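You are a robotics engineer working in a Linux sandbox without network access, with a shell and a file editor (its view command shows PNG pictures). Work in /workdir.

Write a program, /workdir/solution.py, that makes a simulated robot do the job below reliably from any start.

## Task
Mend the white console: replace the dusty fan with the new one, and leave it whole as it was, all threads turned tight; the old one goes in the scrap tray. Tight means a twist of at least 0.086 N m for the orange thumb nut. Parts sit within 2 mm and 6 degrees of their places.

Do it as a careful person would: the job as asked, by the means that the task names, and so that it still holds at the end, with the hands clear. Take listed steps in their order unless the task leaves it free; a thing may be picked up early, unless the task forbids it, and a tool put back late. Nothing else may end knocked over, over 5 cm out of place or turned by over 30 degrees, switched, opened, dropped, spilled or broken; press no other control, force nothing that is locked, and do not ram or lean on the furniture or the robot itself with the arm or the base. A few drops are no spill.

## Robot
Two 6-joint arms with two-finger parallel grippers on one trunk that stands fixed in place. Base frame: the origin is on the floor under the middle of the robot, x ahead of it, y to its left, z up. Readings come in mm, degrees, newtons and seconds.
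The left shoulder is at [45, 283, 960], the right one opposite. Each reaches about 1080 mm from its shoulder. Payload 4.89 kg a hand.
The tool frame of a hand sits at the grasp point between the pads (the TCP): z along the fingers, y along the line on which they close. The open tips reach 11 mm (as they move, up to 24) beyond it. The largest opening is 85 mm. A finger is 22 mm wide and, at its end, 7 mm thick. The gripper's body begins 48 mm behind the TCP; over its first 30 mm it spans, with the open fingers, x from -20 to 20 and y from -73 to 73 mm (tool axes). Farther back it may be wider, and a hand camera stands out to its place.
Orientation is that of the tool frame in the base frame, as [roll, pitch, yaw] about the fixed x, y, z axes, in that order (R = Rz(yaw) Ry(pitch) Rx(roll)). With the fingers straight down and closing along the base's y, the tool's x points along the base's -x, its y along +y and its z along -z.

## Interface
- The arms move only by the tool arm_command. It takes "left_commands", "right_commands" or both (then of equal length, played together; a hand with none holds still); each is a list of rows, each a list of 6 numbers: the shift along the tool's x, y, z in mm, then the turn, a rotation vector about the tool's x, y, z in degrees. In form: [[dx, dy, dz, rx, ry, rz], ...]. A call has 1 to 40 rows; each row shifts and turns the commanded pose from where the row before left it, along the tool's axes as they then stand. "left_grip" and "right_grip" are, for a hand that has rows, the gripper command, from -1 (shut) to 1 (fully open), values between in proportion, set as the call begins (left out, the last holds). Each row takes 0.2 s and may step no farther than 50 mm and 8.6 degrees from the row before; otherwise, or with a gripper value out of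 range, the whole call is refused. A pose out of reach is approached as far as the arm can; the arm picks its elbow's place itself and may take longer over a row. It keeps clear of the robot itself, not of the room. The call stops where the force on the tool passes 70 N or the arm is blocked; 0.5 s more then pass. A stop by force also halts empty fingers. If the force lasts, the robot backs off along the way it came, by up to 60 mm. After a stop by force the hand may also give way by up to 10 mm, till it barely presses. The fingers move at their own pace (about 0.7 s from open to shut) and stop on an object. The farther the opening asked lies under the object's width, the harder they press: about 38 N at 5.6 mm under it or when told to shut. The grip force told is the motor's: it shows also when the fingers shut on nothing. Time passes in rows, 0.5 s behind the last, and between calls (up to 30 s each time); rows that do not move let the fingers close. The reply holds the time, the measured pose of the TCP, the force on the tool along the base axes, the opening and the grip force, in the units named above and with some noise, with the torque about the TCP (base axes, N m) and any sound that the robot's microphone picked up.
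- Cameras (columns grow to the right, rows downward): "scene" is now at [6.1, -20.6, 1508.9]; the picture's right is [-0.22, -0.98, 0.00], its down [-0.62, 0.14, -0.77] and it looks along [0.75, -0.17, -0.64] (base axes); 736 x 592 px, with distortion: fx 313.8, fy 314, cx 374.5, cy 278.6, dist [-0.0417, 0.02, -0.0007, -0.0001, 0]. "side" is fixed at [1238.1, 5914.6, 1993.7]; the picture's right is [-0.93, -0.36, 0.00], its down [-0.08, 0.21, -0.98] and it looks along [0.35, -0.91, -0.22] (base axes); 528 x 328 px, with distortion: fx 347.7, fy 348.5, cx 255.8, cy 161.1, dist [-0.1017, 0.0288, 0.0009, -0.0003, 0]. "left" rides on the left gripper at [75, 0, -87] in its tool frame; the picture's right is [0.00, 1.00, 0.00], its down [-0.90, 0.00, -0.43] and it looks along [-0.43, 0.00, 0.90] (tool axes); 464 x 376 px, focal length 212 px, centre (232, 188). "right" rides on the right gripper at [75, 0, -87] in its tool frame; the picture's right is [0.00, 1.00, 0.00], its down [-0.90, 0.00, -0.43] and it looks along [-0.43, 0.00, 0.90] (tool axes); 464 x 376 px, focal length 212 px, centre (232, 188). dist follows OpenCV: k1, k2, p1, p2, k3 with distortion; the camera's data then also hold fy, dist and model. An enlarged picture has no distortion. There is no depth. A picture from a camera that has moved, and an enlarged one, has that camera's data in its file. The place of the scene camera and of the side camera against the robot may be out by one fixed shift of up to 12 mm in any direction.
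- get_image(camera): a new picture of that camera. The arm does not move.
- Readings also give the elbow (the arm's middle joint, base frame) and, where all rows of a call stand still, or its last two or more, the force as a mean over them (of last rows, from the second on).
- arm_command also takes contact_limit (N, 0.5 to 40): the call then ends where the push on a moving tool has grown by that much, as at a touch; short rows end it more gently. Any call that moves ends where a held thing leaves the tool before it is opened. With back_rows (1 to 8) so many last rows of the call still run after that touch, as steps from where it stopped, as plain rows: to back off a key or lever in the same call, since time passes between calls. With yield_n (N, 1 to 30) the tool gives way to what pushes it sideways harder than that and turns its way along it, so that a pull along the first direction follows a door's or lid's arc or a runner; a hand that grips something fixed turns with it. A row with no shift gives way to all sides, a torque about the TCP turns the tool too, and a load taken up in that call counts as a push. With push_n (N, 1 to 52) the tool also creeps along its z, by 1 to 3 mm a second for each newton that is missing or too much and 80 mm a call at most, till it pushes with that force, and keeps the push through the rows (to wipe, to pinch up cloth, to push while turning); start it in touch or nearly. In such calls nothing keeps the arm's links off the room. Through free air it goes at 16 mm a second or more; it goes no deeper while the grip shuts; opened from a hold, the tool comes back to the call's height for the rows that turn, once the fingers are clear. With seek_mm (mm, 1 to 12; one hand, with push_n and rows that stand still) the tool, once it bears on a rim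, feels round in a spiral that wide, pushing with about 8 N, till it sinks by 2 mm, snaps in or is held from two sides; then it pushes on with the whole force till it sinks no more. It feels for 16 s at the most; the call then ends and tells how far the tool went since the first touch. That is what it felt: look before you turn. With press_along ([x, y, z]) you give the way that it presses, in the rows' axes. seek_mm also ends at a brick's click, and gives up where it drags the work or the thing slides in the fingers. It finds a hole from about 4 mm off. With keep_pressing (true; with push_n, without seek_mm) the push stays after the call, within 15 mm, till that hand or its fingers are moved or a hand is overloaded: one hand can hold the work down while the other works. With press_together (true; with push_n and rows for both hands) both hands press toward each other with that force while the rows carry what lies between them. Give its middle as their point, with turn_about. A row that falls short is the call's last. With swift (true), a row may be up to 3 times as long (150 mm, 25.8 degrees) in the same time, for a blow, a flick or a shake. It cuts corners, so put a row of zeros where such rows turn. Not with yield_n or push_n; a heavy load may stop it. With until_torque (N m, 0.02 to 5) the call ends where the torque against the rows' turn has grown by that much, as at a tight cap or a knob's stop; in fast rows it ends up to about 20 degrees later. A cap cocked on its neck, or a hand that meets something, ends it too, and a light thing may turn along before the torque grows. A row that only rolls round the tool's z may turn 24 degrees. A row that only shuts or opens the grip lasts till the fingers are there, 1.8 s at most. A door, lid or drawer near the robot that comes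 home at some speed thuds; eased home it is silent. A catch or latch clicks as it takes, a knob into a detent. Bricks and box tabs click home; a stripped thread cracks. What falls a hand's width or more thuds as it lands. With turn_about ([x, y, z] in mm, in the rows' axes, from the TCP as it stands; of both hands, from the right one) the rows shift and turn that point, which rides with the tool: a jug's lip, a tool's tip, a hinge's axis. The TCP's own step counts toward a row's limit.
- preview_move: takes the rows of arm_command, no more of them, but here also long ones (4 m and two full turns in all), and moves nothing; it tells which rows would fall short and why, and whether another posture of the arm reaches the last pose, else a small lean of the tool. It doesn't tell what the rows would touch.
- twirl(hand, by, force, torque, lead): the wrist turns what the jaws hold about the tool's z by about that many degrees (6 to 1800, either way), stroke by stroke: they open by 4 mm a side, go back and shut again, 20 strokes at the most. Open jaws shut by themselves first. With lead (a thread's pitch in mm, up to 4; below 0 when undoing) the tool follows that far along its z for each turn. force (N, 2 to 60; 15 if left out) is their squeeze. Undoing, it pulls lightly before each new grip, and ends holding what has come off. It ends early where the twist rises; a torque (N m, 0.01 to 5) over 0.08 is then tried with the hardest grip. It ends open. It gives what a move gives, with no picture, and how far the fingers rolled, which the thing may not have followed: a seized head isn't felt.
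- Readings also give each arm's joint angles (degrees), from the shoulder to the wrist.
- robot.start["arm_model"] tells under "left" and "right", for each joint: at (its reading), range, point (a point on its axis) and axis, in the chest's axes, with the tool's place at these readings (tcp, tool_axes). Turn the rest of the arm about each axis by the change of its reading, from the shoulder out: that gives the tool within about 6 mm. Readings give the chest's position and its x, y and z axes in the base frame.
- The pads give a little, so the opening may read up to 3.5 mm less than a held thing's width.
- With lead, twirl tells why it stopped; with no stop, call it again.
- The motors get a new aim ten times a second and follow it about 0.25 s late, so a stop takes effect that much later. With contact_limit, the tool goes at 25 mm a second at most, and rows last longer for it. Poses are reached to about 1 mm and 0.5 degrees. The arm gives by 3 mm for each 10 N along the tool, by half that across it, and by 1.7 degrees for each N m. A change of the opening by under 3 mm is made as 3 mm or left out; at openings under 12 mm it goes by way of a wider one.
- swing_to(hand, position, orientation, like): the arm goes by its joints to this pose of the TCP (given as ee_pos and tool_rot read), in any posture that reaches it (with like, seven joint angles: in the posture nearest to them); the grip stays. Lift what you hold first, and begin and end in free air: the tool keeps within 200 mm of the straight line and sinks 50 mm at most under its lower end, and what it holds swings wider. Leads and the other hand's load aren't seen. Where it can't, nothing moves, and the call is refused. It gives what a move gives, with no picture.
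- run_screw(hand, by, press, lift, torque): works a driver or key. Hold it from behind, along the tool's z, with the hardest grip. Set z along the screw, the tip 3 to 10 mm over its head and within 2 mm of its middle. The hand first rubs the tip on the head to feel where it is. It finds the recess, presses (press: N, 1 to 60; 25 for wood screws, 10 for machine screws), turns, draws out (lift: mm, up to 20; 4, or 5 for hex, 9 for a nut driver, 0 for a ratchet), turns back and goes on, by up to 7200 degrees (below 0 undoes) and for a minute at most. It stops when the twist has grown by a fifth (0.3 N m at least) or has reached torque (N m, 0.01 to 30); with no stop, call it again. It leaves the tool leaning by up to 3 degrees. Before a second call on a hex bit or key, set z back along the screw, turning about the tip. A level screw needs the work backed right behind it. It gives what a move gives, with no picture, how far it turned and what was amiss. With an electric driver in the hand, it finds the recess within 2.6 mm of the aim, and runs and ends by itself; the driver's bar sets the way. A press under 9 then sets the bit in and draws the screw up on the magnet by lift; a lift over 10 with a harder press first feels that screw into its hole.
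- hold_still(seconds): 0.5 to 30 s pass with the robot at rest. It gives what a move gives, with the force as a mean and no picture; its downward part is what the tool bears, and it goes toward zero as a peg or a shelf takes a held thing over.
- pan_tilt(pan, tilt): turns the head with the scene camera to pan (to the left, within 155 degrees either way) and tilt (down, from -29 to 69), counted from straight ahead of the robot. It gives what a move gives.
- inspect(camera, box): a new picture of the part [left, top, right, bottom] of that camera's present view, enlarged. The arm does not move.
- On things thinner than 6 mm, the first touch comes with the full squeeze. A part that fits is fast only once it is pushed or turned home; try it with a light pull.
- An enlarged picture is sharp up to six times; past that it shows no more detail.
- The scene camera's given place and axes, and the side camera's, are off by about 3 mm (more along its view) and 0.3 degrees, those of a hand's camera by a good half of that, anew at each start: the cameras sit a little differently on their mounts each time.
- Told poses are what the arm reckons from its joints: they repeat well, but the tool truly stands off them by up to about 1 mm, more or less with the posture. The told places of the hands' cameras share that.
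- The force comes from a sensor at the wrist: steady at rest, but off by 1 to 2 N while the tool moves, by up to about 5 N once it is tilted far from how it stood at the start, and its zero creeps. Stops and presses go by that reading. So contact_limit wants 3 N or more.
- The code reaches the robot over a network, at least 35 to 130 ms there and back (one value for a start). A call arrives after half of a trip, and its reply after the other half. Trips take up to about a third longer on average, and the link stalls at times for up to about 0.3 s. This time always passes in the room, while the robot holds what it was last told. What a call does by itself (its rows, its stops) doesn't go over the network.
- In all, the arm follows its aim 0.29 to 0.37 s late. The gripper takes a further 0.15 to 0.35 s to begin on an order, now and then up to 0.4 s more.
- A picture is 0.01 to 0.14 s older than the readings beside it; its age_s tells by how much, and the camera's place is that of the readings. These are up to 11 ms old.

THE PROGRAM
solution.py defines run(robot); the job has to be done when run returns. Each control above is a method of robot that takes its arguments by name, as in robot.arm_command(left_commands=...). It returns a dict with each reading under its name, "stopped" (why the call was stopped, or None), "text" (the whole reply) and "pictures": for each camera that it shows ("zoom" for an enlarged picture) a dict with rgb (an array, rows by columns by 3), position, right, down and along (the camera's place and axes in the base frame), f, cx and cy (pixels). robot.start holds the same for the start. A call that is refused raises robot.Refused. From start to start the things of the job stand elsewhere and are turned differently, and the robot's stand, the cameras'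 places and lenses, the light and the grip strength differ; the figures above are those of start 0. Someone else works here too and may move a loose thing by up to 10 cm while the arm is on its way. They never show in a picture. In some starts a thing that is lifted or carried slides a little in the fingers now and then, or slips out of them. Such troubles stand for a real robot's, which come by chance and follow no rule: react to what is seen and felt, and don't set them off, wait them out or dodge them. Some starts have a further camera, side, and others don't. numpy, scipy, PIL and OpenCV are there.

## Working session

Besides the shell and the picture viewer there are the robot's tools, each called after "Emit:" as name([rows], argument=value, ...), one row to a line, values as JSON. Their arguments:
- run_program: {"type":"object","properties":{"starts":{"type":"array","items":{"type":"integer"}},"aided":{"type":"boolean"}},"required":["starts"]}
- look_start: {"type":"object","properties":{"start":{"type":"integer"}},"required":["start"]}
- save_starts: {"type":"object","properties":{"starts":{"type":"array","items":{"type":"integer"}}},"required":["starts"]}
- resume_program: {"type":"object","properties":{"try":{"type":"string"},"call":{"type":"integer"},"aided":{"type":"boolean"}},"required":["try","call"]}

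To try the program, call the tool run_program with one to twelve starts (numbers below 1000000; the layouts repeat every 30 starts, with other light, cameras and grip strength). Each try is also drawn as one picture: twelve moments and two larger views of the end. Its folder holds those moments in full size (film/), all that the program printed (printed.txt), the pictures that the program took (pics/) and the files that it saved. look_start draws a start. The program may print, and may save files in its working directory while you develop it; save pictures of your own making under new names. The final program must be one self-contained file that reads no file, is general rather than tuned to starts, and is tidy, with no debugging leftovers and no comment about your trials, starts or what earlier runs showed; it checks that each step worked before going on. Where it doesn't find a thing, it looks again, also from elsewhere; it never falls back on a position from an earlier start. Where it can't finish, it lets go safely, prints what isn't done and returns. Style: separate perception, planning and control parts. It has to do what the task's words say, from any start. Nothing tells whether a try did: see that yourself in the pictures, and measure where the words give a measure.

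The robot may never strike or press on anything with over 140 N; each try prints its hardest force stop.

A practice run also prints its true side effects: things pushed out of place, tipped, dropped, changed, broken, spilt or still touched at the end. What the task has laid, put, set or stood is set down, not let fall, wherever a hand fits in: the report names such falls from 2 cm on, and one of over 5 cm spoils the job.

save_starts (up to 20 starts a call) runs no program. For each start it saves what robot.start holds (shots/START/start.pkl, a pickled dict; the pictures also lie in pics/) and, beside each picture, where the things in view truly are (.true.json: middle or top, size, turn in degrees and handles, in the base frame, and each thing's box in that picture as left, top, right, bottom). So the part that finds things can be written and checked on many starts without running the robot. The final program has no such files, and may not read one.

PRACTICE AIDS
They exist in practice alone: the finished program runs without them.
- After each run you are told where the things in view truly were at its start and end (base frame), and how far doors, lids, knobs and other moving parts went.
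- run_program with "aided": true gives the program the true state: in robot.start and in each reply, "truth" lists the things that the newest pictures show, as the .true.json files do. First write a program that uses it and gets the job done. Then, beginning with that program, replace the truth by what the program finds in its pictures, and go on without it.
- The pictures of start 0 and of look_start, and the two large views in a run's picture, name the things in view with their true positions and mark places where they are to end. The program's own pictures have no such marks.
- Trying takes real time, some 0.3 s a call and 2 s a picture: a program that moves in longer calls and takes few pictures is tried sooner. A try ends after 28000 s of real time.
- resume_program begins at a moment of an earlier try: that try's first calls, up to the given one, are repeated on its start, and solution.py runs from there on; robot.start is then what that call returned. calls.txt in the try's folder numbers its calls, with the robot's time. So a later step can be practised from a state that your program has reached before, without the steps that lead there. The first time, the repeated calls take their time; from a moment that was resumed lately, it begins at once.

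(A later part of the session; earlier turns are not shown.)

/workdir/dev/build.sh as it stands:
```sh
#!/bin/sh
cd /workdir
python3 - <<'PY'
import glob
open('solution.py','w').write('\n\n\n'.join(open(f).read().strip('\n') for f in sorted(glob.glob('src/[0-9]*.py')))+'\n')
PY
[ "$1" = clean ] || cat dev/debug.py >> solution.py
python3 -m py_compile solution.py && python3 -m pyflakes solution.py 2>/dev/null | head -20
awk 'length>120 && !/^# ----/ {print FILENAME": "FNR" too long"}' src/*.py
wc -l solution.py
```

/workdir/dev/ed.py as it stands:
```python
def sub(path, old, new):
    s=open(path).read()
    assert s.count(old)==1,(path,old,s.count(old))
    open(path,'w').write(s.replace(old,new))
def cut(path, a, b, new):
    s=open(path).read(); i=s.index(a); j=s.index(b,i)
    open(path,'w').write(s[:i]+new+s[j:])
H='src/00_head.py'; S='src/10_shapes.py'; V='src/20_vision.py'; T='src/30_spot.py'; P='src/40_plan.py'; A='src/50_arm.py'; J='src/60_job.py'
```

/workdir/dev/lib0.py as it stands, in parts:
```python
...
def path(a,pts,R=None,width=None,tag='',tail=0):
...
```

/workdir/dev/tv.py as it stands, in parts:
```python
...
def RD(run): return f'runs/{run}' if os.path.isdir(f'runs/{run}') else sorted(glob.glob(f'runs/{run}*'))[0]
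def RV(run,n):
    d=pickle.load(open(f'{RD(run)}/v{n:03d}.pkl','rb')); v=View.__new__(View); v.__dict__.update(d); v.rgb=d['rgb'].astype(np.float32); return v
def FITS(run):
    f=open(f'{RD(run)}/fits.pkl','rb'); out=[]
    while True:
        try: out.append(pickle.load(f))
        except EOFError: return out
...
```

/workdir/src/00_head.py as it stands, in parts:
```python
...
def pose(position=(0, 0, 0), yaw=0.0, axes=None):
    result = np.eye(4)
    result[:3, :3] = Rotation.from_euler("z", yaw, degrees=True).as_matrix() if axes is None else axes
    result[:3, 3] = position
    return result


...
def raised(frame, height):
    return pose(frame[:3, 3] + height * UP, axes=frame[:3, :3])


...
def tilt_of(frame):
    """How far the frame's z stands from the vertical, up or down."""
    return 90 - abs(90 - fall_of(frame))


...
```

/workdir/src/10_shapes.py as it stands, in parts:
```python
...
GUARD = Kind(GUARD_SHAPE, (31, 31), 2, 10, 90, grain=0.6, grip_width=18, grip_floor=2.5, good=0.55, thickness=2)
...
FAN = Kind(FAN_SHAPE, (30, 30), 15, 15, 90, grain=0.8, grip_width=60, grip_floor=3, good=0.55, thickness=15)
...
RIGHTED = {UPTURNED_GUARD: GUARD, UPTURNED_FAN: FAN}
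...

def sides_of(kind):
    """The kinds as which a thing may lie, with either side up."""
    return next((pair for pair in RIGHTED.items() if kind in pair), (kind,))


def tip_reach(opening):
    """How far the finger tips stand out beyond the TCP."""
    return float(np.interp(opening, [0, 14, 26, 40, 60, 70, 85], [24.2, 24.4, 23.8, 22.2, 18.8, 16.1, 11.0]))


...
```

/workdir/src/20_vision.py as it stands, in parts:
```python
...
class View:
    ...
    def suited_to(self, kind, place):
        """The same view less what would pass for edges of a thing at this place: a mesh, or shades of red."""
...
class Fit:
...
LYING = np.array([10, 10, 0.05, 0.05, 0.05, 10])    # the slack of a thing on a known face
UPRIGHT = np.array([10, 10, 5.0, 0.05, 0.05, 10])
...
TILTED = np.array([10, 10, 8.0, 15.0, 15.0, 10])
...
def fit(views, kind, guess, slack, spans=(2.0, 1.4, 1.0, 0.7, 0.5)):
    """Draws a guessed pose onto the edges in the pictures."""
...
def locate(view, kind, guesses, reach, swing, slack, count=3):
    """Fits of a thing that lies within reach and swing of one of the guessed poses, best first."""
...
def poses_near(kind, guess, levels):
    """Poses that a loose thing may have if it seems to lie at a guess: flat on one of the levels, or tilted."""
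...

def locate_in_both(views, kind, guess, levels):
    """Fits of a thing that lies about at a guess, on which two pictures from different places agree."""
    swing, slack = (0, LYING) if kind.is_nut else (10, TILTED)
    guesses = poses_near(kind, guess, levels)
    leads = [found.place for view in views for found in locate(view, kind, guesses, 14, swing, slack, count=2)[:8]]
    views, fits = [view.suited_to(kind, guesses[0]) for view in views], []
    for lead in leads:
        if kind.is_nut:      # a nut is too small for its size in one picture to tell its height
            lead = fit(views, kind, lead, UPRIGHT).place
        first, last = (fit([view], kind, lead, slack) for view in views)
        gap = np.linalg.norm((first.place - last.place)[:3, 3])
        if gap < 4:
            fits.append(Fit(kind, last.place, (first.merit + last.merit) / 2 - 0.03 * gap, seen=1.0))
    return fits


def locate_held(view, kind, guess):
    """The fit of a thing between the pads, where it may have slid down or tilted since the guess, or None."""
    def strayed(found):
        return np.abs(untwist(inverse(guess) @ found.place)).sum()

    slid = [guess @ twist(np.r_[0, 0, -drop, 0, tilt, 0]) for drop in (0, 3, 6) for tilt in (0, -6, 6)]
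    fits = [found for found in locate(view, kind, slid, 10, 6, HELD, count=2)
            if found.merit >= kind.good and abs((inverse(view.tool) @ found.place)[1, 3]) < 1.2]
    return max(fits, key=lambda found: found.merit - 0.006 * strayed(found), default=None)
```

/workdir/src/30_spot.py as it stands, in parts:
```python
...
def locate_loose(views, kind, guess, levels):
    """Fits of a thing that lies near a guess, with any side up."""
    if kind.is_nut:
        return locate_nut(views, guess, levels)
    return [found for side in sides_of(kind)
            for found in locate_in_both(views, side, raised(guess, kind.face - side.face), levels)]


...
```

View /workdir/dev/t.png

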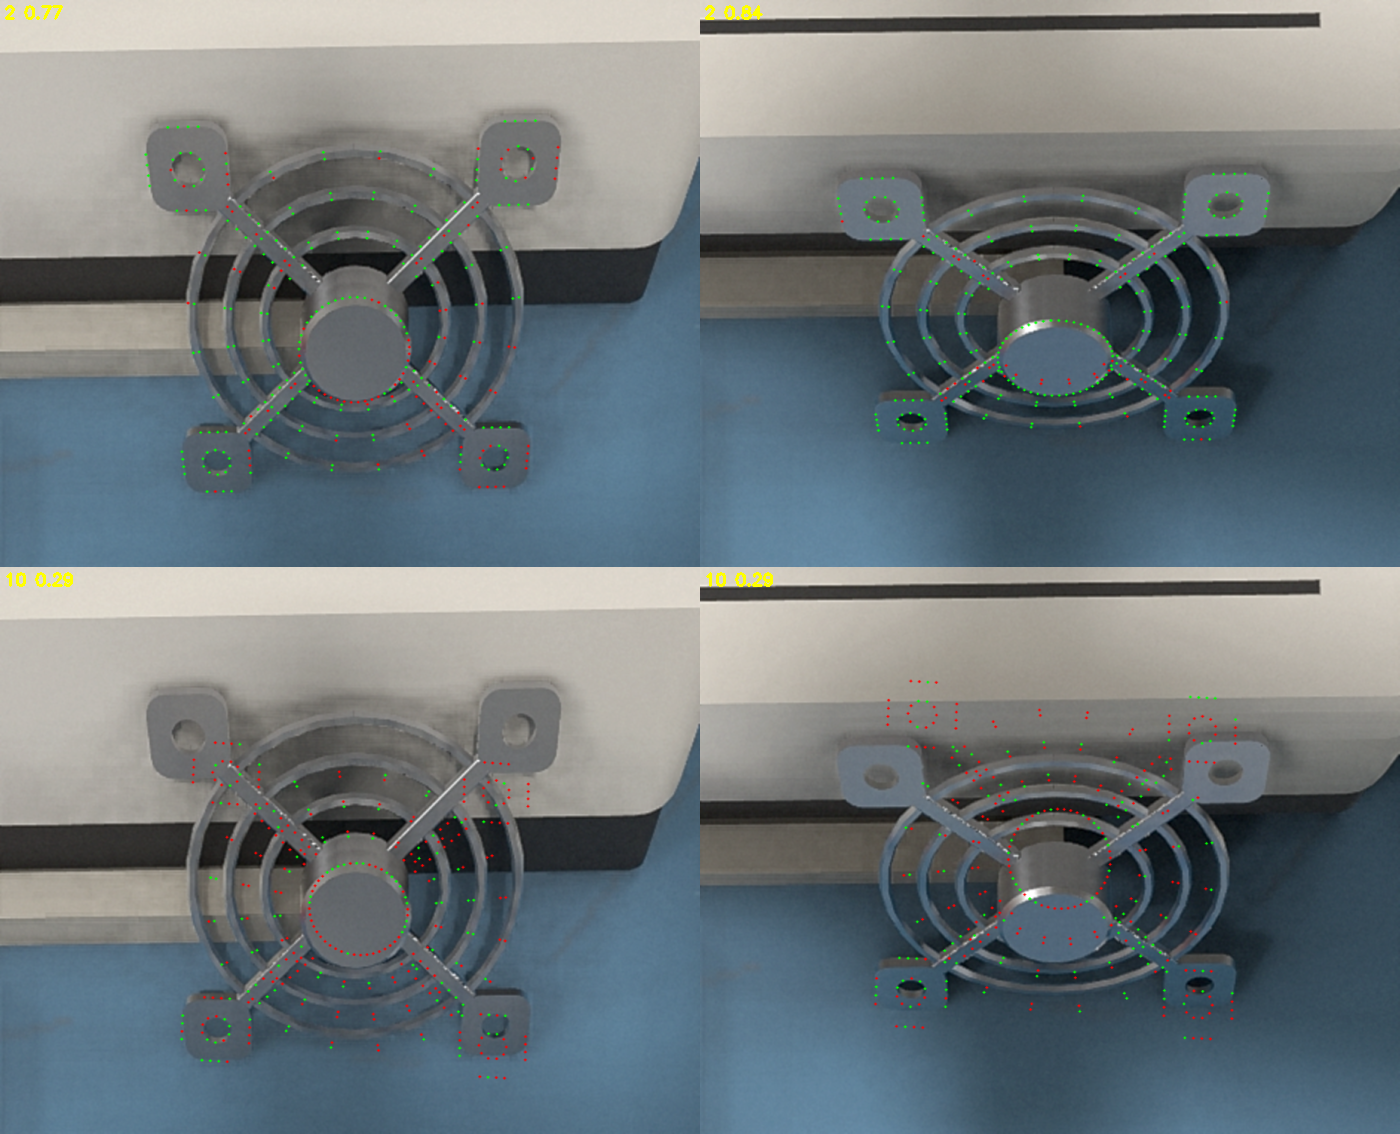

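```bash
cd /workdir; cat > /tmp/e.py <<'EOF'
exec(open('dev/ed.py').read())
cut(V,'def locate_in_both','def locate_held','''def fit_in_both(views, kind, lead):
    """The fit of a thing in two pictures from different places, if they agree on it, as a list of one or none."""
    views = [view.suited_to(kind, lead) for view in views]
    if kind.is_nut:     # a nut is too small for its size in one picture to tell its height
        lead = fit(views, kind, lead, UPRIGHT).place
    first, last = (fit([view], kind, lead, LYING if kind.is_nut else TILTED) for view in views)
    gap = np.linalg.norm((first.place - last.place)[:3, 3])
    return [Fit(kind, last.place, (first.merit + last.merit) / 2 - 0.03 * gap, seen=1.0)] if gap < 4 else []


def locate_in_both(views, kind, guess, levels):
    """Fits of a thing that lies about at a guess, on which two pictures from different places agree, best first."""
    swing, slack = (0, LYING) if kind.is_nut else (10, TILTED)
    guesses = poses_near(kind, guess, levels)
    leads = [found.place for view in views for found in locate(view, kind, guesses, 14, swing, slack, count=2)[:8]]
    return sorted((found for lead in leads for found in fit_in_both(views, kind, lead)), key=lambda f: -f.merit)


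''')
cut(S,'def sides_of','def tip_reach','''def sides_of(kind, place):
    """The kinds as which a thing may lie, with either side up, each with its pose for the face to stay in place."""
    sides = next((pair for pair in RIGHTED.items() if kind in pair), (kind,))
    return [(side, place @ pose((0, 0, kind.face - side.face))) for side in sides]


''')
sub(T,'''    return [found for side in sides_of(kind)
            for found in locate_in_both(views, side, raised(guess, kind.face - side.face), levels)]
''','''    fits = []
    for side, place in sides_of(kind, guess):
        leads = locate_in_both(views, side, place, levels)
        fits += leads + [found for lead in leads[:4] for other, there in sides_of(side, lead.place) if other is not side
                         for found in fit_in_both(views, other, there)]
    return fits
''')
EOF
python3 /tmp/e.py; dev/build.sh; cat > dev/t16.py <<'EOF'
exec(open('dev/tv.py').read())
import sys
from multiprocessing import Pool
def one(run):
    out=[]
    run=run[5:]
    if not os.path.exists(RD(run)+'/fits.pkl'): return []
    F=[f for f in FITS(run) if f[1] in ('GUARD','FAN') and len(f[2])>1 and f[3][0]==14]
    ns=sorted({f[0] for f in F}); G={f[0]:(f[2][-7],globals()[f[1]]) for f in F[::-1]}
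    for a,b in zip(ns[::2],ns[1::2]):
        vs=[RV(run,a),RV(run,b)]; g,k=G[a]; top=vs[0].console[2,3]; lv=top+np.array([-78,-68,-64,-27,-17,-42,0.])
        fs=locate_loose(vs,k,g,lv)
        up,dn=[max([f for f in fs if (f.kind in RIGHTED)==t],key=lambda f:f.merit,default=None) for t in (False,True)]
        if up is None or dn is None or max(up.merit,dn.merit)<.55: continue
        if k is FAN and up.merit-dn.merit>.12: continue
        out.append('%s %2d %s %.2f %.2f t%2.0f %s'%(run,a,'G' if k is GUARD else 'F',up.merit,dn.merit,tilt_of(up.place),'<<' if abs(up.merit-dn.merit)<.04 else '  '))
    return out
for o in Pool(2).map(one,sorted(sum((glob.glob('runs/'+p) for p in sys.argv[1:]),[]))):
    for l in o: print(l)
EOF
time python3 dev/t16.py '04[1-9]_*' | paste - - - -
```

```text
1971 solution.py
041_start53 33 G 0.79 0.67 t 0   	041_start54 33 G 0.88 0.76 t 0   	041_start55 33 G 0.79 0.70 t 0   	041_start56 33 G 0.88 0.76 t 0   
041_start58 33 G 0.77 0.67 t 0   	041_start59 33 G 0.81 0.71 t 0   	041_start60 33 G 0.91 0.80 t 0   	041_start61 33 G 0.88 0.78 t 0   
041_start62 33 G 0.86 0.77 t 0   	041_start63 33 G 0.88 0.78 t 0   	041_start64 36 G 0.86 0.76 t 0   	041_start65 33 G 0.86 0.76 t 0   
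042_start66 19 G 0.85 0.78 t 0   	042_start66 37 G 0.85 0.77 t 0   	042_start67 36 G 0.85 0.76 t 0   	042_start68 36 G 0.88 0.80 t 0   
042_start69 33 G 0.87 0.78 t 0   	042_start70 33 G 0.87 0.76 t 0   	042_start71 36 G 0.87 0.76 t 0   	042_start72 36 G 0.87 0.76 t 0   
042_start73 18 G 0.76 0.82 t 0   	042_start73 20 G 0.76 0.84 t 0   	042_start73 22 G 0.76 0.82 t 0   	042_start73 24 G 0.77 0.83 t 0   
042_start73 26 G 0.77 0.83 t 0   	042_start73 28 G 0.77 0.83 t 0   	042_start74 33 G 0.91 0.81 t 0   	042_start74 45 G 0.76 0.83 t 0   
042_start74 47 G 0.76 0.83 t 0   	042_start74 49 G 0.75 0.83 t 0   	042_start74 51 G 0.76 0.83 t 0   	042_start74 53 G 0.75 0.82 t 0   
042_start74 55 G 0.77 0.83 t 0   	042_start75 33 G 0.87 0.76 t 0   	042_start76 36 G 0.89 0.80 t 0   	042_start77 33 G 0.88 0.77 t 0   
043_start73  2 G 0.76 0.83 t 0   	043_start73 97 G 0.76 0.80 t 7   	043_start73 100 G 0.68 0.74 t 5   	043_start73 102 G 0.71 0.76 t 5   
044_start73  2 G 0.82 0.70 t 0   	045_start73  9 G 0.70 0.77 t 0   	045_start73 12 G 0.67 0.76 t 4   	045_start73 17 G 0.76 0.83 t 1   
045_start73 24 G 0.75 0.81 t 7   	047_start55  8 F 0.84 0.97 t 0   	047_start55 16 G 0.81 0.72 t 0   	047_start55 25 F 0.84 0.97 t 0   
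047_start55 34 G 0.73 0.82 t 1   	048_start52  1 G 0.89 0.77 t 0   	048_start52  9 G 0.74 0.81 t 0   	049_start78 33 G 0.88 0.76 t 0   
049_start79 33 G 0.88 0.78 t 0   	049_start79 40 G 0.89 0.78 t 0   	049_start79 43 G 0.88 0.80 t 0   	049_start80 36 G 0.83 0.74 t 0   
049_start81 33 G 0.89 0.78 t 0   	049_start82 33 G 0.86 0.74 t 0   	049_start83 18 G 0.78 0.72 t 5   	049_start83 36 G 0.80 0.68 t 0   
049_start84 33 G 0.87 0.77 t 0   	049_start85 33 G 0.79 0.72 t 0   	049_start86 18 G 0.83 0.75 t11   	049_start86 36 G 0.89 0.77 t 0   
049_start87 33 G 0.87 0.77 t 0   	049_start88 33 G 0.81 0.72 t 0   	049_start89 33 G 0.72 0.64 t 0   	049_start89 36 G 0.68 0.59 t 0   
real	6m33.528s
user	12m41.739s
sys	0m11.881s
```

```bash
cd /workdir && ls && ls src dev && wc -l src/*.py && cat src/60_job.py
```

```text
__pycache__
dev
pics
runs
shots
solution.py
src
start0
dev:
build.sh
cal.pkl
debug.py
drop.sh
ed.py
ex
fl
full
g12
g18
geo.py
grips.py
lg
lib0.py
mont.py
resume.py
scenes0.png
scenes1.png
scenes2.png
slides.py
src_bak_a
src_bak_b
src_bak_c
src_bak_d
sum.py
t.png
t1.py
t10.py
t11.py
t12.py
t13.py
t14.py
t15.py
t16.py
t2.py
t3.py
t4.py
t5.py
t6.py
t7.py
t8.py
t9.py
tv.py
tz

src:
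00_head.py
10_shapes.py
20_vision.py
30_spot.py
40_plan.py
50_arm.py
60_job.py
  108 src/00_head.py
  166 src/10_shapes.py
  383 src/20_vision.py
  181 src/30_spot.py
  224 src/40_plan.py
  170 src/50_arm.py
  611 src/60_job.py
 1843 total
# ======================================================================================================
# The job
# ======================================================================================================

USUAL_TOP = 818.0           # about the height of the console's top on a work bench: where the search begins
REST = (400.0, 640.0, 1150.0)   # where the left hand waits
HANDOVER = (-170.0, -30.0, 80.0)    # where the hands pass a part to each other, in the console's frame
HANDOVER_TILT = 25.0        # the part is tilted up toward the left hand, to spare that arm's wrist
NUT_STAND = (-95.0, 0.0, 0.0)   # where a fallen nut is stood up again, in the console's frame
TIGHT = 0.12                # N m; the job asks for 0.086 at least
STROKE = 2 * WRIST_STOP
THREAD_LENGTH = 4.0         # a nut takes this far over its seat
ATTEMPTS = 7


class Job:
    def __init__(self, robot):
        self.robot = robot
        self.arm, self.helper = Arm(robot, "right"), Arm(robot, "left")
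        self.console = None
        self.spots = {}
        blades = circle((0, 0), 12, 12)
        self.hatch = Part("hatch", HATCH, is_grey, box((0, 0), (60, 60), 6), raised(pose(), HATCH_SEAT), 6, 25)
        self.filter = Part("dust filter", FILTER, is_grey, box((0, 0), (40, 40), 6), raised(pose(), FILTER_SEAT), 12)
        self.guard = Part("guard", GUARD, is_grey, circle((0, 0), 4, 6), raised(pose(), GUARD_SEAT), 10)
        self.old_fan = Part("dusty fan", FAN, is_brown, blades, raised(pose(), FAN_SEAT), 25)
        self.new_fan = Part("new fan", FAN, is_blue, blades, raised(pose(), FAN_SEAT), 25)
        self.nuts = [Part(f"{which} nut", NUT, is_orange, circle((0, 0), 5, 7), rim=8, push=6)
                     for which in ("first", "second")]
        self.tray = Part("scrap tray", TRAY, is_red, box((0, 0), (48, 43), 15))
        self.stack = [self.hatch, self.filter, *self.nuts, self.guard]
        self.parts = [self.hatch, self.filter, self.guard, self.old_fan, self.new_fan, *self.nuts, self.tray]
        for part in (*self.stack, self.old_fan):
            part.seated = True

    def steps(self):
        """The job as a list of what is to be done, the method that does it, and that method's arguments."""
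        return [("find the console", self.find_console), ("look over the bench", self.survey),
                *[(f"take out the {part.name}", self.take_out, part) for part in self.stack],
                ("put the dusty fan in the scrap tray", self.scrap),
                *[(f"fit the {part.name}", self.put_in, part) for part in [self.new_fan, *self.stack[::-1]]],
                ("check the work", self.check)]

    @staticmethod
    def attempt(method, *arguments):
        for _ in range(ATTEMPTS):
            try:
                return method(*arguments)
            except Mishap as mishap:
                reason = str(mishap)
                print(f"Setback: {reason}.")
        raise Unfinished(reason)

    # ---- Getting about

    @property
    def top(self):
        return self.console[2, 3]

    def travel(self, target, opening=None):
        self.arm.travel(target, self.top + TRAVEL, opening)

    def hover(self, place, height=TRAVEL):
        """Brings the hand over a place and facing it, as near as it reaches, and opens it if it is empty."""
        place = trued(place, 12)
        distance = (self.top + height + tilt_of(place) - place[2, 3]) / place[2, 2]
        tool = self.arm.reach.leaned(place @ pose((0, 0, distance)) @ DOWN, place[:3, 3], tilt_of(place))
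        self.travel(self.arm.reach.drawn_in(tool), None if self.arm.load else WIDE_OPEN)

    def carry_over(self, place):
        """Brings the held part over a place, turned as it is to lie there."""
        self.travel(self.arm.reach.drawn_in(at_height(place @ inverse(self.arm.held), self.top + TRAVEL), 4))

    def things(self, but=None):
        """The kinds and places of the console and of what lies about it."""
        lying = [part for part in self.parts if part.place is not None and not part.seated]
        return [(CONSOLE, self.console)] + [(p.kind, p.place) for p in lying if p not in (but, self.arm.load)]

    def obstacles(self, but=None):
        """Points on the edges of the console's opening, of the knobs or bare studs in it, and of the other things."""
        knobs = [carry(part.seat, circle((0, 0), 9 if part.seated else 2, 9)[:, :3])
                 for part in (*self.nuts, self.guard) if part.seat is not None]
        return np.vstack([carry(self.console, np.vstack([WELL_EDGES, *knobs])),
                          *[outline(*thing) for thing in self.things(but)]])

    def best_grasp(self, part, place):
        return best_grasp(part.kind, place, self.arm.reach, yaw_of(self.console), self.obstacles(part))

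    # ---- Finding the console

    def console_guesses(self):
        """Places that look like the console, in the first pictures and then in new ones from elsewhere."""
        plane = pose((550, -150, USUAL_TOP))
        pictures = self.robot.start["pictures"]
        views = [View(pictures["scene"]), self.arm.view_of(pictures["right"]), self.helper.view_of(pictures["left"])]
        self.helper.travel(pose(REST) @ DOWN, REST[2])
        for bearing in (0, 45, -45, 20):
            guesses = sorted((spot_console(view, plane, 650) for view in views), key=lambda guess: -guess[0])
            yield from (place for likeness, place in guesses if likeness > 0.35)
            station = at_height(pose(self.arm.reach.foot, bearing) @ pose((550, 0, 0)), USUAL_TOP + 220)
            self.arm.travel(station @ DOWN, station[2, 3], WIDE_OPEN)
            views = [self.arm.look(), View(self.robot.get_image(camera="scene")["pictures"]["scene"])]

    def find_console(self):
        for guess in self.console_guesses():
            self.console = turned_near(guess, heading(self.arm.reach.outward(guess)) - 90, 180)
            self.hover(self.console @ pose((-80, 0, 0)), OVERVIEW)
            view = self.arm.look()
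            likeness, place = max((spot_console(view, raised(self.console, height), 60, 2.5)
                                   for height in range(-36, 37, 12)), key=lambda guess: guess[0])
            if likeness > 0.4:
                self.console = turned_near(place, yaw_of(self.console), 180)
                self.arm.balance = white_balance(view, self.console)
                if self.measure_console():
                    return
        raise Unfinished("the console is not to be seen")

    def measure_console(self):
        """Finds the console's exact pose and the camera's error, by a touch and by pictures from two sides."""
        self.hover(self.console, TRAVEL + 25)
        self.arm.travel(self.console @ pose((-95, 0, TRAVEL)) @ DOWN, self.top + TRAVEL + 25, 14)
        if not self.arm.feel_down_to(self.top):
            return False
        self.console = at_height(self.console, self.arm.tool[2, 3] - tip_reach(self.arm.width))
        views, places = [], []
        for turn in (180, 0):
            self.hover(self.console @ pose(yaw=turn), TRAVEL + 12)
            views.append(self.arm.look())
            guesses = [raised(self.console, height) for height in (-4, -2, 0, 2, 4)]
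            found = locate(views[-1], CLOSED_CONSOLE, guesses, 12, 4, FREE, count=2)[0]
            if found.merit < CLOSED_CONSOLE.good:
                return False
            places.append(found.place)
        self.arm.camera_error, self.console = calibrate(views, places, self.top)
        return True

    def sight_console(self, view):
        """Follows the console in the little play that its cradle leaves it."""
        fits = [fit([view], CONSOLE, self.console, LYING), *locate(view, CONSOLE, [self.console], 8, 1, LYING, count=5)]
        found = max(fits, key=lambda f: f.merit - 0.01 * apart(f.place, self.console))
        if found.merit >= CONSOLE.good:
            self.console = found.place

    # ---- Finding the other things

    def levels(self, part):
        """The heights on which a part may lie."""
        levels = [BOARD_TOP, BENCH_TOP]
        if part.seat is not None:
            levels += [BOARD_TOP + TRAY_FLOOR, part.seat[2, 3], part.seat[2, 3] + part.rim, 0.0]
        return self.top + np.unique(levels)

    def stations(self):
        offsets = (-130, 0), (-390, -50), (260, 0), (-500, 0), (-260, 90), (0, -120)
        return [self.console @ pose((x, y, 0)) for x, y in offsets]

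    def floor_at(self, place):
        """The lowest and the highest level on which a fallen thing may stand at a place."""
        u, v = np.abs(carry(inverse(self.console), place[:3, 3])[:2])
        if max(u, v) < WELL_HALF:
            return self.top + FAN_SEAT, self.top
        if u < CONSOLE.half[0] and v < CONSOLE.half[1]:
            return self.top + FILTER_SEAT, self.top
        return self.top + BENCH_TOP, self.top + BOARD_TOP + 8

    def spot(self, view, part, tilted=False):
        """The likely places of a part in a picture taken from high up."""
        below = pose(view.camera[:3, 3] + 90 * view.camera[:3, 2], yaw_of(self.console))
        fits = locate(view, part.kind, [at_height(below, level) for level in self.levels(part)], 260, 180, FREE)
        if tilted and not part.kind.is_nut:
            fits += locate_tilted(view, part.kind, at_height(levelled(view.tool), self.top - 30), 120, self.floor_at)
        places = [other.place for other in self.nuts if part.kind.is_nut and other is not part]
        known = len(places)
        for found in sorted(fits, key=lambda f: 0.002 * tilt_of(f.place) - f.merit):
            if (found.merit > part.kind.good - 0.2 and part.has_colour(view, found.place)
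                    and all(view.pixels_apart(found.place, place) > 8 for place in places)):
                places.append(found.place)
        return places[known:]

    def survey(self):
        """Finds the new fan, the tray, and spots for the part in the hand and for those that are to come out."""
        wanted = [part for part in self.parts if part is self.arm.load or part.seated and part in self.stack]
        ground = Ground()
        for station, margin in zip(self.stations(), (8, 8, 8, 8, 4, 0)):
            self.hover(station, OVERVIEW)
            view = self.arm.look()
            ground.add(view, self.console)
            for part in (self.new_fan, self.tray):
                if part.place is None:
                    part.place = next(iter(self.spot(view, part)), None)
            spots = parking_plan(ground, self.console, self.arm.reach, [p.kind for p in wanted], self.things(), margin)
            if spots and self.new_fan.place is not None and self.tray.place is not None:
                self.spots.update(zip(wanted, spots))
                return
        raise Unfinished("the new fan, the scrap tray or room for the parts is not to be seen")

    def examine(self, part, guess):
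        """The exact fit of a loose part that lies about at a guess, flat or tilted and with either side up, or None."""
        views = []
        for shift in (self.arm.mount[0, 3], 0):
            try:
                self.hover(eased(guess, 30) @ pose((shift, 0, 0)))
            except Blocked:
                return None
            views.append(self.arm.look(part.kind.surround(guess, 16)))
        fits = [found for found in locate_loose(views, part.kind, guess, self.levels(part))
                if carry(found.place, found.kind.corners)[:, 2].min() > self.top + BENCH_TOP - 5]
        return part.best_of(views[-1], sorted(fits, key=lambda f: 0.02 * min(tilt_of(f.place), 4) - f.merit))

    def guesses(self, part):
        """Where a loose part may be: where it last was, and then where it shows from high up."""
        if not part.dropped:
            yield part.place
        last = pose(part.place[:3, 3], yaw_of(self.console))
        for station in [last, *[last @ pose((x, y, 0)) for x, y in ((90, 0), (-90, 0), (0, -80), (0, 80))],
                        *self.stations()]:
            self.hover(station, OVERVIEW)
            yield from self.spot(self.arm.look(), part, tilted=True)[:2]

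    def find(self, part):
        for guess in self.guesses(part):
            guess = self.best_grasp(part, guess)
            for side in (0, 180):
                found = self.examine(part, guess @ pose(yaw=side))
                if found is not None:
                    part.kind, part.dropped = found.kind, False
                    part.place = turned_near(trued(found.place), yaw_of(part.place), part.kind.period)
                    return
        raise Unfinished(f"the {part.name} is not to be seen")

    def sight_in_console(self, part):
        """Looks for a part in its seat, and tells whether it is there."""
        self.hover(self.console)
        view = self.arm.look()
        self.sight_console(view)
        if part.seat is None:
            self.assign_studs(view)
        part.place = self.console @ part.seat
        if part.kind.radius < 50:
            view = self.arm.look(part.kind.surround(part.place, 8))
        found = part.best_of(view, locate(view, part.kind, [part.place], 3, 4, LYING if part.kind.is_nut else FREE))
        if found is not None:
            part.place = found.place
        return found is not None

    def assign_studs(self, view):
        seats = [pose((x, y, NUT_SEAT)) for x, y in product((-STUD_PITCH, STUD_PITCH), repeat=2)]
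        seats = [seat for seat in seats if self.nuts[0].has_colour(view, self.console @ seat)]
        if len(seats) != len(self.nuts):
            raise Mishap("the two thumb nuts are not to be seen")
        for nut, seat in zip(self.nuts, seats):
            nut.seat, nut.place = seat, self.console @ seat

    # ---- Taking and laying down

    def take(self, part):
        """Gets a part into the fingers, right side up if it is to be used again."""
        if self.arm.load is not part:
            self.pick_up(part)
        if part.kind in RIGHTED and part is not self.old_fan:
            self.turn_over(part)

    def pick_up(self, part):
        """Takes hold of a part and lifts it clear, wherever it is."""
        if not (part.seated and self.sight_in_console(part)):
            part.seated = False
            self.find(part)
            if part.kind.is_nut:
                self.recover(part)
            part.seated = apart(part.place, self.console @ part.seat) < 8
< truncated lines 342-358 >
... 4))

    def reach_round(self, part, grasp):
        """Brings the open fingers down on both sides of a part."""
        above = grasp @ approach_of(part.kind)
        height = max(self.top + TRAVEL + tilt_of(above) / 2, above[2, 3] + 8)
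        self.travel(self.arm.reach.drawn_in(at_height(above, height), 4), opening_for(part.kind))
        if self.arm.creep_to(above):
            self.arm.settle(above, 0.45 if part.kind.is_nut else 1.0)
            self.arm.advance((inverse(self.arm.tool) @ grasp)[2, 3], limit=6)
        if (inverse(self.arm.tool) @ grasp)[2, 3] > 2.5:
            raise Mishap(f"something is in the way of the fingers at the {part.name}")

    def close_on(self, part):
        place = self.best_grasp(part, trued(part.place))
        part.place = place if part.kind.is_nut else turned_near(place, yaw_of(part.place), 180)
        grasp = grasp_in_reach(part.kind, place, self.arm.reach)
        if self.arm.reach.spare(grasp) < 0:
            raise Unfinished(f"the {part.name} is out of reach")
        self.reach_round(part, grasp)
        self.arm.grip(part)

    def measure_held(self, view=None):
        """Finds how the part sits in the fingers, and tells whether it could be made out."""
        kind = self.arm.load.kind
        if view is None or kind.radius < 50:
            view = self.arm.look(kind.surround(self.arm.tool @ self.arm.held, 8))
        found = locate_held(view.behind(), kind, view.tool @ self.arm.held)
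        if found is not None:
            self.arm.held = inverse(view.tool) @ found.place
        return found is not None

    def set_down(self, tool):
        """Lowers the held part until it stands, about where the tool has this pose, and lets go of it.

        Tells whether it did.
        """
        part = self.arm.load
        self.travel(raised(tool, 30))
        if not self.arm.feel_down_to(tool[2, 3] - 14) or self.arm.tool[2, 3] > tool[2, 3] + 8:
            return False
        self.arm.release(6 if part is self.old_fan else 11)
        part.place = levelled(part.place)
        self.arm.move(self.arm.reach.drawn_in(raised(self.arm.tool, 30), 2))
        return True

    def lay_aside(self):
        """Lays the held part on its spot."""
        part = self.arm.load
        if part not in self.spots or part.kind in RIGHTED:
            self.survey()
        spot = max((self.spots[part] @ pose(yaw=turn) for turn in (0, 180)),
                   key=lambda place: min(self.arm.reach.spare(place @ inverse(self.arm.held)), 15))
        self.carry_over(spot)
        if not part.kind.is_nut:
            self.measure_held()
        if not self.set_down(spot @ inverse(self.arm.held)):
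            del self.spots[part]
            raise Mishap(f"the spot for the {part.name} is not free")

    def take_out(self, part):
        self.take(part)
        self.lay_aside()

    def scrap(self):
        self.take(self.old_fan)
        self.find(self.tray)
        self.measure_held()
        tool = pose_in_tray(levelled(self.tray.place), self.arm.held, self.arm.reach, yaw_of(self.console),
                            self.obstacles())
        if tool is None:
            raise Unfinished("the scrap tray is out of reach")
        if not (self.set_down(tool) and self.fan_is_in_tray()):
            raise Mishap("the dusty fan did not come to lie on the tray's floor")

    def fan_is_in_tray(self):
        self.find(self.tray)
        self.find(self.old_fan)
        corners = carry(inverse(self.tray.place) @ self.old_fan.place, FAN.corners)
        return (np.abs(corners) < (*TRAY.half, TRAY.height)).all()

    # ---- Turning over a part that has landed upside down

    def turn_over(self, part):
        """The left hand pinches the held part by its rim, rolls by half a turn, and hands it back."""
        self.present(part)
        try:
            self.helper.pinch(self.arm.tool @ self.arm.held @ pinch_of(part.kind), part.kind.thickness, REST[2])
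            self.arm.release()
            part.kind, part.dropped = RIGHTED[part.kind], True
            self.arm.move(self.arm.tool @ pose((0, 0, -70)))
            self.helper.roll_to(self.helper.wrist - np.copysign(180, self.helper.wrist))
            part.place = self.helper.tool @ pose(yaw=180) @ inverse(pinch_of(part.kind))
            self.attempt(self.take_back, part)
        finally:
            self.attempt(self.helper.withdraw, pose(REST) @ DOWN)
        if part.dropped:
            raise Mishap(f"the {part.name} slipped out of the left hand")
        self.carry_over(levelled(part.place))

    def present(self, part):
        """Holds the part out toward the left arm, with the camera on the far side."""
        if self.arm.held[0, 0] > 0:
            self.arm.held = self.arm.held @ pose(yaw=180)
        station = self.console @ pose(HANDOVER)
        station = pose(station[:3, 3], heading(-self.helper.reach.outward(station)))
        self.travel(station @ twist(np.r_[0, 0, 0, 0, -HANDOVER_TILT, 0]) @ inverse(self.arm.held))
        self.measure_held()

    def take_back(self, part):
        """Takes the part from the left hand, if that still has it."""
        if not self.helper.pinches(part.kind.thickness):
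            return
        self.arm.move(part.place @ grasp_of(part.kind) @ pose((0, 0, -70)), opening=WIDE_OPEN)
        view = self.arm.look(part.kind.surround(part.place, 12))
        view = view.behind((self.helper.tool, gripper_boxes(self.helper.width)))
        found = part.best_of(view, locate(view, part.kind, [part.place], 10, 12, FREE))
        if found is not None:
            part.place = found.place
        self.reach_round(part, part.place @ grasp_of(part.kind))
        self.arm.grip(part)
        part.dropped = False

    # ---- Recovering a nut that has fallen

    def lies_deep(self, nut):
        """Tells whether the nut lies on the console's floor."""
        x, y, z = (inverse(self.console) @ nut.place @ NUT_MIDDLE)[:3, 3]
        return max(abs(x), abs(y)) < WELL_HALF and z < GUARD_SEAT - 2

    def recover(self, nut):
        """Sees to it that a loose nut stands upright where the fingers can take it."""
        for _ in range(ATTEMPTS):
            if self.lies_deep(nut) and (self.old_fan.seated or self.new_fan.seated):
                self.dig_out(nut)
            elif self.lies_deep(nut) or fall_of(nut.place) > STEEP:
                self.stand_up(nut)
            else:
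                return
            self.find(nut)
        raise Mishap(f"the {nut.name} does not stand upright")

    def dig_out(self, nut):
        """Beside the fan the fingers have no room: takes out all, then the nut, and puts back what is to stay."""
        inside = [part for part in (*self.nuts, self.guard, self.old_fan, self.new_fan) if part.seated]
        for part in (*inside, nut):
            self.attempt(self.take_out, part)
        if self.new_fan in inside:
            for part in inside[::-1]:
                self.attempt(self.put_in, part)

    def stand_up(self, nut):
        """Lays the nut on the console's top, or, if it lies there already, tips it by a quarter turn at most."""
        stand = self.console @ pose(NUT_STAND, 180)
        foot = foot_of(nut.place, yaw_of(stand))
        if apart(foot, stand) < 20 and abs(wrap(yaw_of(foot) - yaw_of(stand))) < 25:
            pitch = min(fall_of(nut.place), 80) - 20
            self.take_fallen(nut, foot, pitched_grasp(foot, -20))
            target = pitched_grasp(stand, pitch)
        else:
            if self.lies_deep(nut):
                foot = at_height(foot, self.top + FAN_SEAT - 2.5)   # keeps the finger tips over the heat sink
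            quarter, grasp = grasp_of_fallen(foot, self.arm.reach, self.obstacles(nut))
            if quarter % 180 and tilt_of(nut.place) > 45:
                nut.kind = NUT_BY_ENDS
            self.take_fallen(nut, foot @ pose(yaw=quarter), grasp)
            target = stand @ pose(yaw=quarter) @ inverse(self.arm.held)
        if not self.set_down(target):
            self.lay_aside()

    def take_fallen(self, nut, place, grasp):
        nut.place = place
        self.reach_round(nut, grasp)
        self.arm.grip(nut)
        self.lift()

    # ---- Fitting

    def lower_over_seat(self, part):
        """Lowers the held part over its seat until it bears, and gives the tool's height for it to be home."""
        self.carry_over(self.console @ part.seat)
        view = self.arm.look()
        if not part.kind.is_nut and not self.measure_held(view):
            raise Mishap(f"the {part.name} is not to be made out in the fingers")
        self.sight_console(view)
        tool = self.console @ part.seat @ inverse(self.arm.held)
        self.arm.move(raised(tool, part.rim + 8))
        self.arm.settle(raised(tool, part.rim + 8), 0.4)
        self.arm.feel_down_to(tool[2, 3] - 6)
        return tool[2, 3]

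    def push_in(self, part, home):
        """Gets the part that bears on its seat home, or a nut onto its stud, and tells whether it did."""
        if part.kind.is_nut:
            return self.arm.seek(part.push) or self.arm.tool[2, 3] < home + THREAD_LENGTH + 1.5
        if self.arm.tool[2, 3] > home + 2:
            self.arm.seek(part.push)
        self.arm.feel_down_to(home - 3 - 0.4 * part.push, part.push)
        return self.arm.tool[2, 3] < home + 2

    def put_in(self, part):
        if self.arm.load or part.seated and part.kind.is_nut:
            self.take_out(self.arm.load or part)    # after a setback, begin with a fresh look and a fresh hold
        self.take(part)
        if tilt_of(self.arm.held) > 8:
            raise Mishap(f"the {part.name} is held askew")
        if not self.push_in(part, self.lower_over_seat(part)):
            self.lift()
            raise Mishap(f"the {part.name} does not go into its place")
        if part.kind.is_nut:
            self.screw_on(part)
        else:
            self.arm.release()
            part.seated = True
        if not self.sits_right(part):
            raise Mishap(f"the {part.name} does not sit right")

    def sits_right(self, part):
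        if not self.sight_in_console(part):
            return False
        seat = turned_near(self.console @ part.seat, yaw_of(part.place), part.kind.period)
        return np.abs(carry(part.place, part.kind.corners) - carry(seat, part.kind.corners)).max() < 2

    # ---- The thumb nuts

    def comes_along(self):
        """Tries the nut in the fingers with a light pull."""
        before = self.arm.tool[2, 3]
        self.arm.play([[0, 0, -2.5, 0, 0, 0], STILL])
        return self.arm.tool[2, 3] > before + 1.2

    def wind_up(self, nut, wrist):
        """Rolls the hand to an angle of its wrist, and gives the grasp at that angle for the nut in its seat."""
        self.arm.roll_to(wrist)
        return pose((self.console @ nut.seat)[:3, 3], yaw_of(self.arm.tool @ DOWN)) @ grasp_of(NUT)

    def unscrew(self, nut):
        """Ends with the nut off its thread and in the fingers."""
        self.hover(self.console @ nut.seat)
        grasp = self.wind_up(nut, WRIST_STOP)
        self.reach_round(nut, grasp)
        rise = travel_in(STROKE)
        for stroke in range(1, 15):
            self.arm.play([STILL, *roll_rows(-STROKE, -rise)], opening=0)
            if self.arm.width < NUT.grip_width - 3.5:
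                raise Mishap(f"the fingers did not get hold of the {nut.name}")
            pulled = stroke * rise > THREAD_LENGTH - 1
            if pulled and self.comes_along():
                self.arm.load, self.arm.held = nut, inverse(grasp_of(NUT))
                return
            too_high = self.arm.tool[2, 3] + 2.5 * pulled - (grasp[2, 3] + min(stroke * rise, THREAD_LENGTH))
            self.arm.play([STILL, *roll_rows(STROKE, too_high)], opening=NUT.grip_width + 8)
        raise Unfinished(f"the {nut.name} does not come off")

    def screw_on(self, nut):
        """Takes a new hold of the nut that rests on its stud, turns it down until it is tight, and lets go of it."""
        self.arm.release()
        grasp = self.wind_up(nut, -WRIST_STOP)
        nut.seated, nut.place = True, grasp @ inverse(grasp_of(NUT))
        self.arm.move(raised(grasp, THREAD_LENGTH))
        self.arm.settle(raised(grasp, THREAD_LENGTH), 0.45)
        self.arm.grip(nut)
        self.arm.feel(6)
        self.arm.play([[0, 0, 1, 0, 0, 0]])
        self.arm.load = None
        to_go = THREAD_LENGTH
        for _ in range(12):
            start = self.arm.wrist
            ran_free = self.arm.play([STILL, *roll_rows(WRIST_STOP - start, travel_in(STROKE))], opening=0,
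                                     until_torque=TIGHT)
            to_go = max(to_go - travel_in(self.arm.wrist - start), 0)
            too_high = self.arm.tool[2, 3] - grasp[2, 3] - to_go
            self.arm.play([STILL, *roll_rows(-WRIST_STOP - self.arm.wrist, too_high)], opening=NUT.grip_width + 8)
            torque = 0.0 if ran_free else self.tighten()
            if torque >= TIGHT and to_go > 2:
                raise Mishap(f"the {nut.name} binds on its thread")
            if torque >= TIGHT:
                print(f"The {nut.name} is tight: it holds a twist of {torque:.2f} N m.")
                return
        raise Mishap(f"the {nut.name} does not get tight")

    def tighten(self):
        """Turns the nut in small steps until it is tight, as far as one stroke goes, and gives the twist it holds.

        The twist is read with the hand at rest, when it is no more than what the thread holds.
        """
        self.arm.play([STILL] * 4)
        zero, twists = self.arm.torque, [0.0, 0.0]
        self.arm.play([STILL], opening=0)
        while min(twists[-2:]) < TIGHT and len(twists) < 16:
            self.arm.play([*roll_rows(3 if twists[-1] > 0.8 * TIGHT else 6), STILL, STILL])
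            twists.append(self.arm.torque - zero)
        self.arm.play([STILL], opening=NUT.grip_width + 8)
        return min(twists[-2:])

    # ---- The end

    def check(self):
        if self.arm.load is self.old_fan or not self.fan_is_in_tray():
            self.scrap()
        if self.arm.load or not self.sits_right(self.hatch):
            self.put_in(self.hatch)

    def let_go(self):
        """Lays down what the hand may hold, and lifts the hand clear."""
        if self.arm.load:
            self.lay_aside()
        self.arm.play([STILL], opening=self.arm.width + 8)
        self.arm.move(self.arm.reach.drawn_in(at_height(self.arm.tool, USUAL_TOP + OVERVIEW + 40)))


def run(robot):
    job = Job(robot)
    steps = job.steps()
    try:
        while steps:
            job.attempt(*steps[0][1:])
            del steps[0]
        print("The new fan is in, the console is closed, and the dusty fan lies in the scrap tray.")
    except (Unfinished, robot.Refused) as trouble:
        print(f"Stopped: {trouble}. Not done: {'; '.join(name for name, *_ in steps)}.")
    try:
        job.attempt(job.let_go)
    except (Unfinished, robot.Refused) as trouble:
        print(f"The hand is not clear: {trouble}.")
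```

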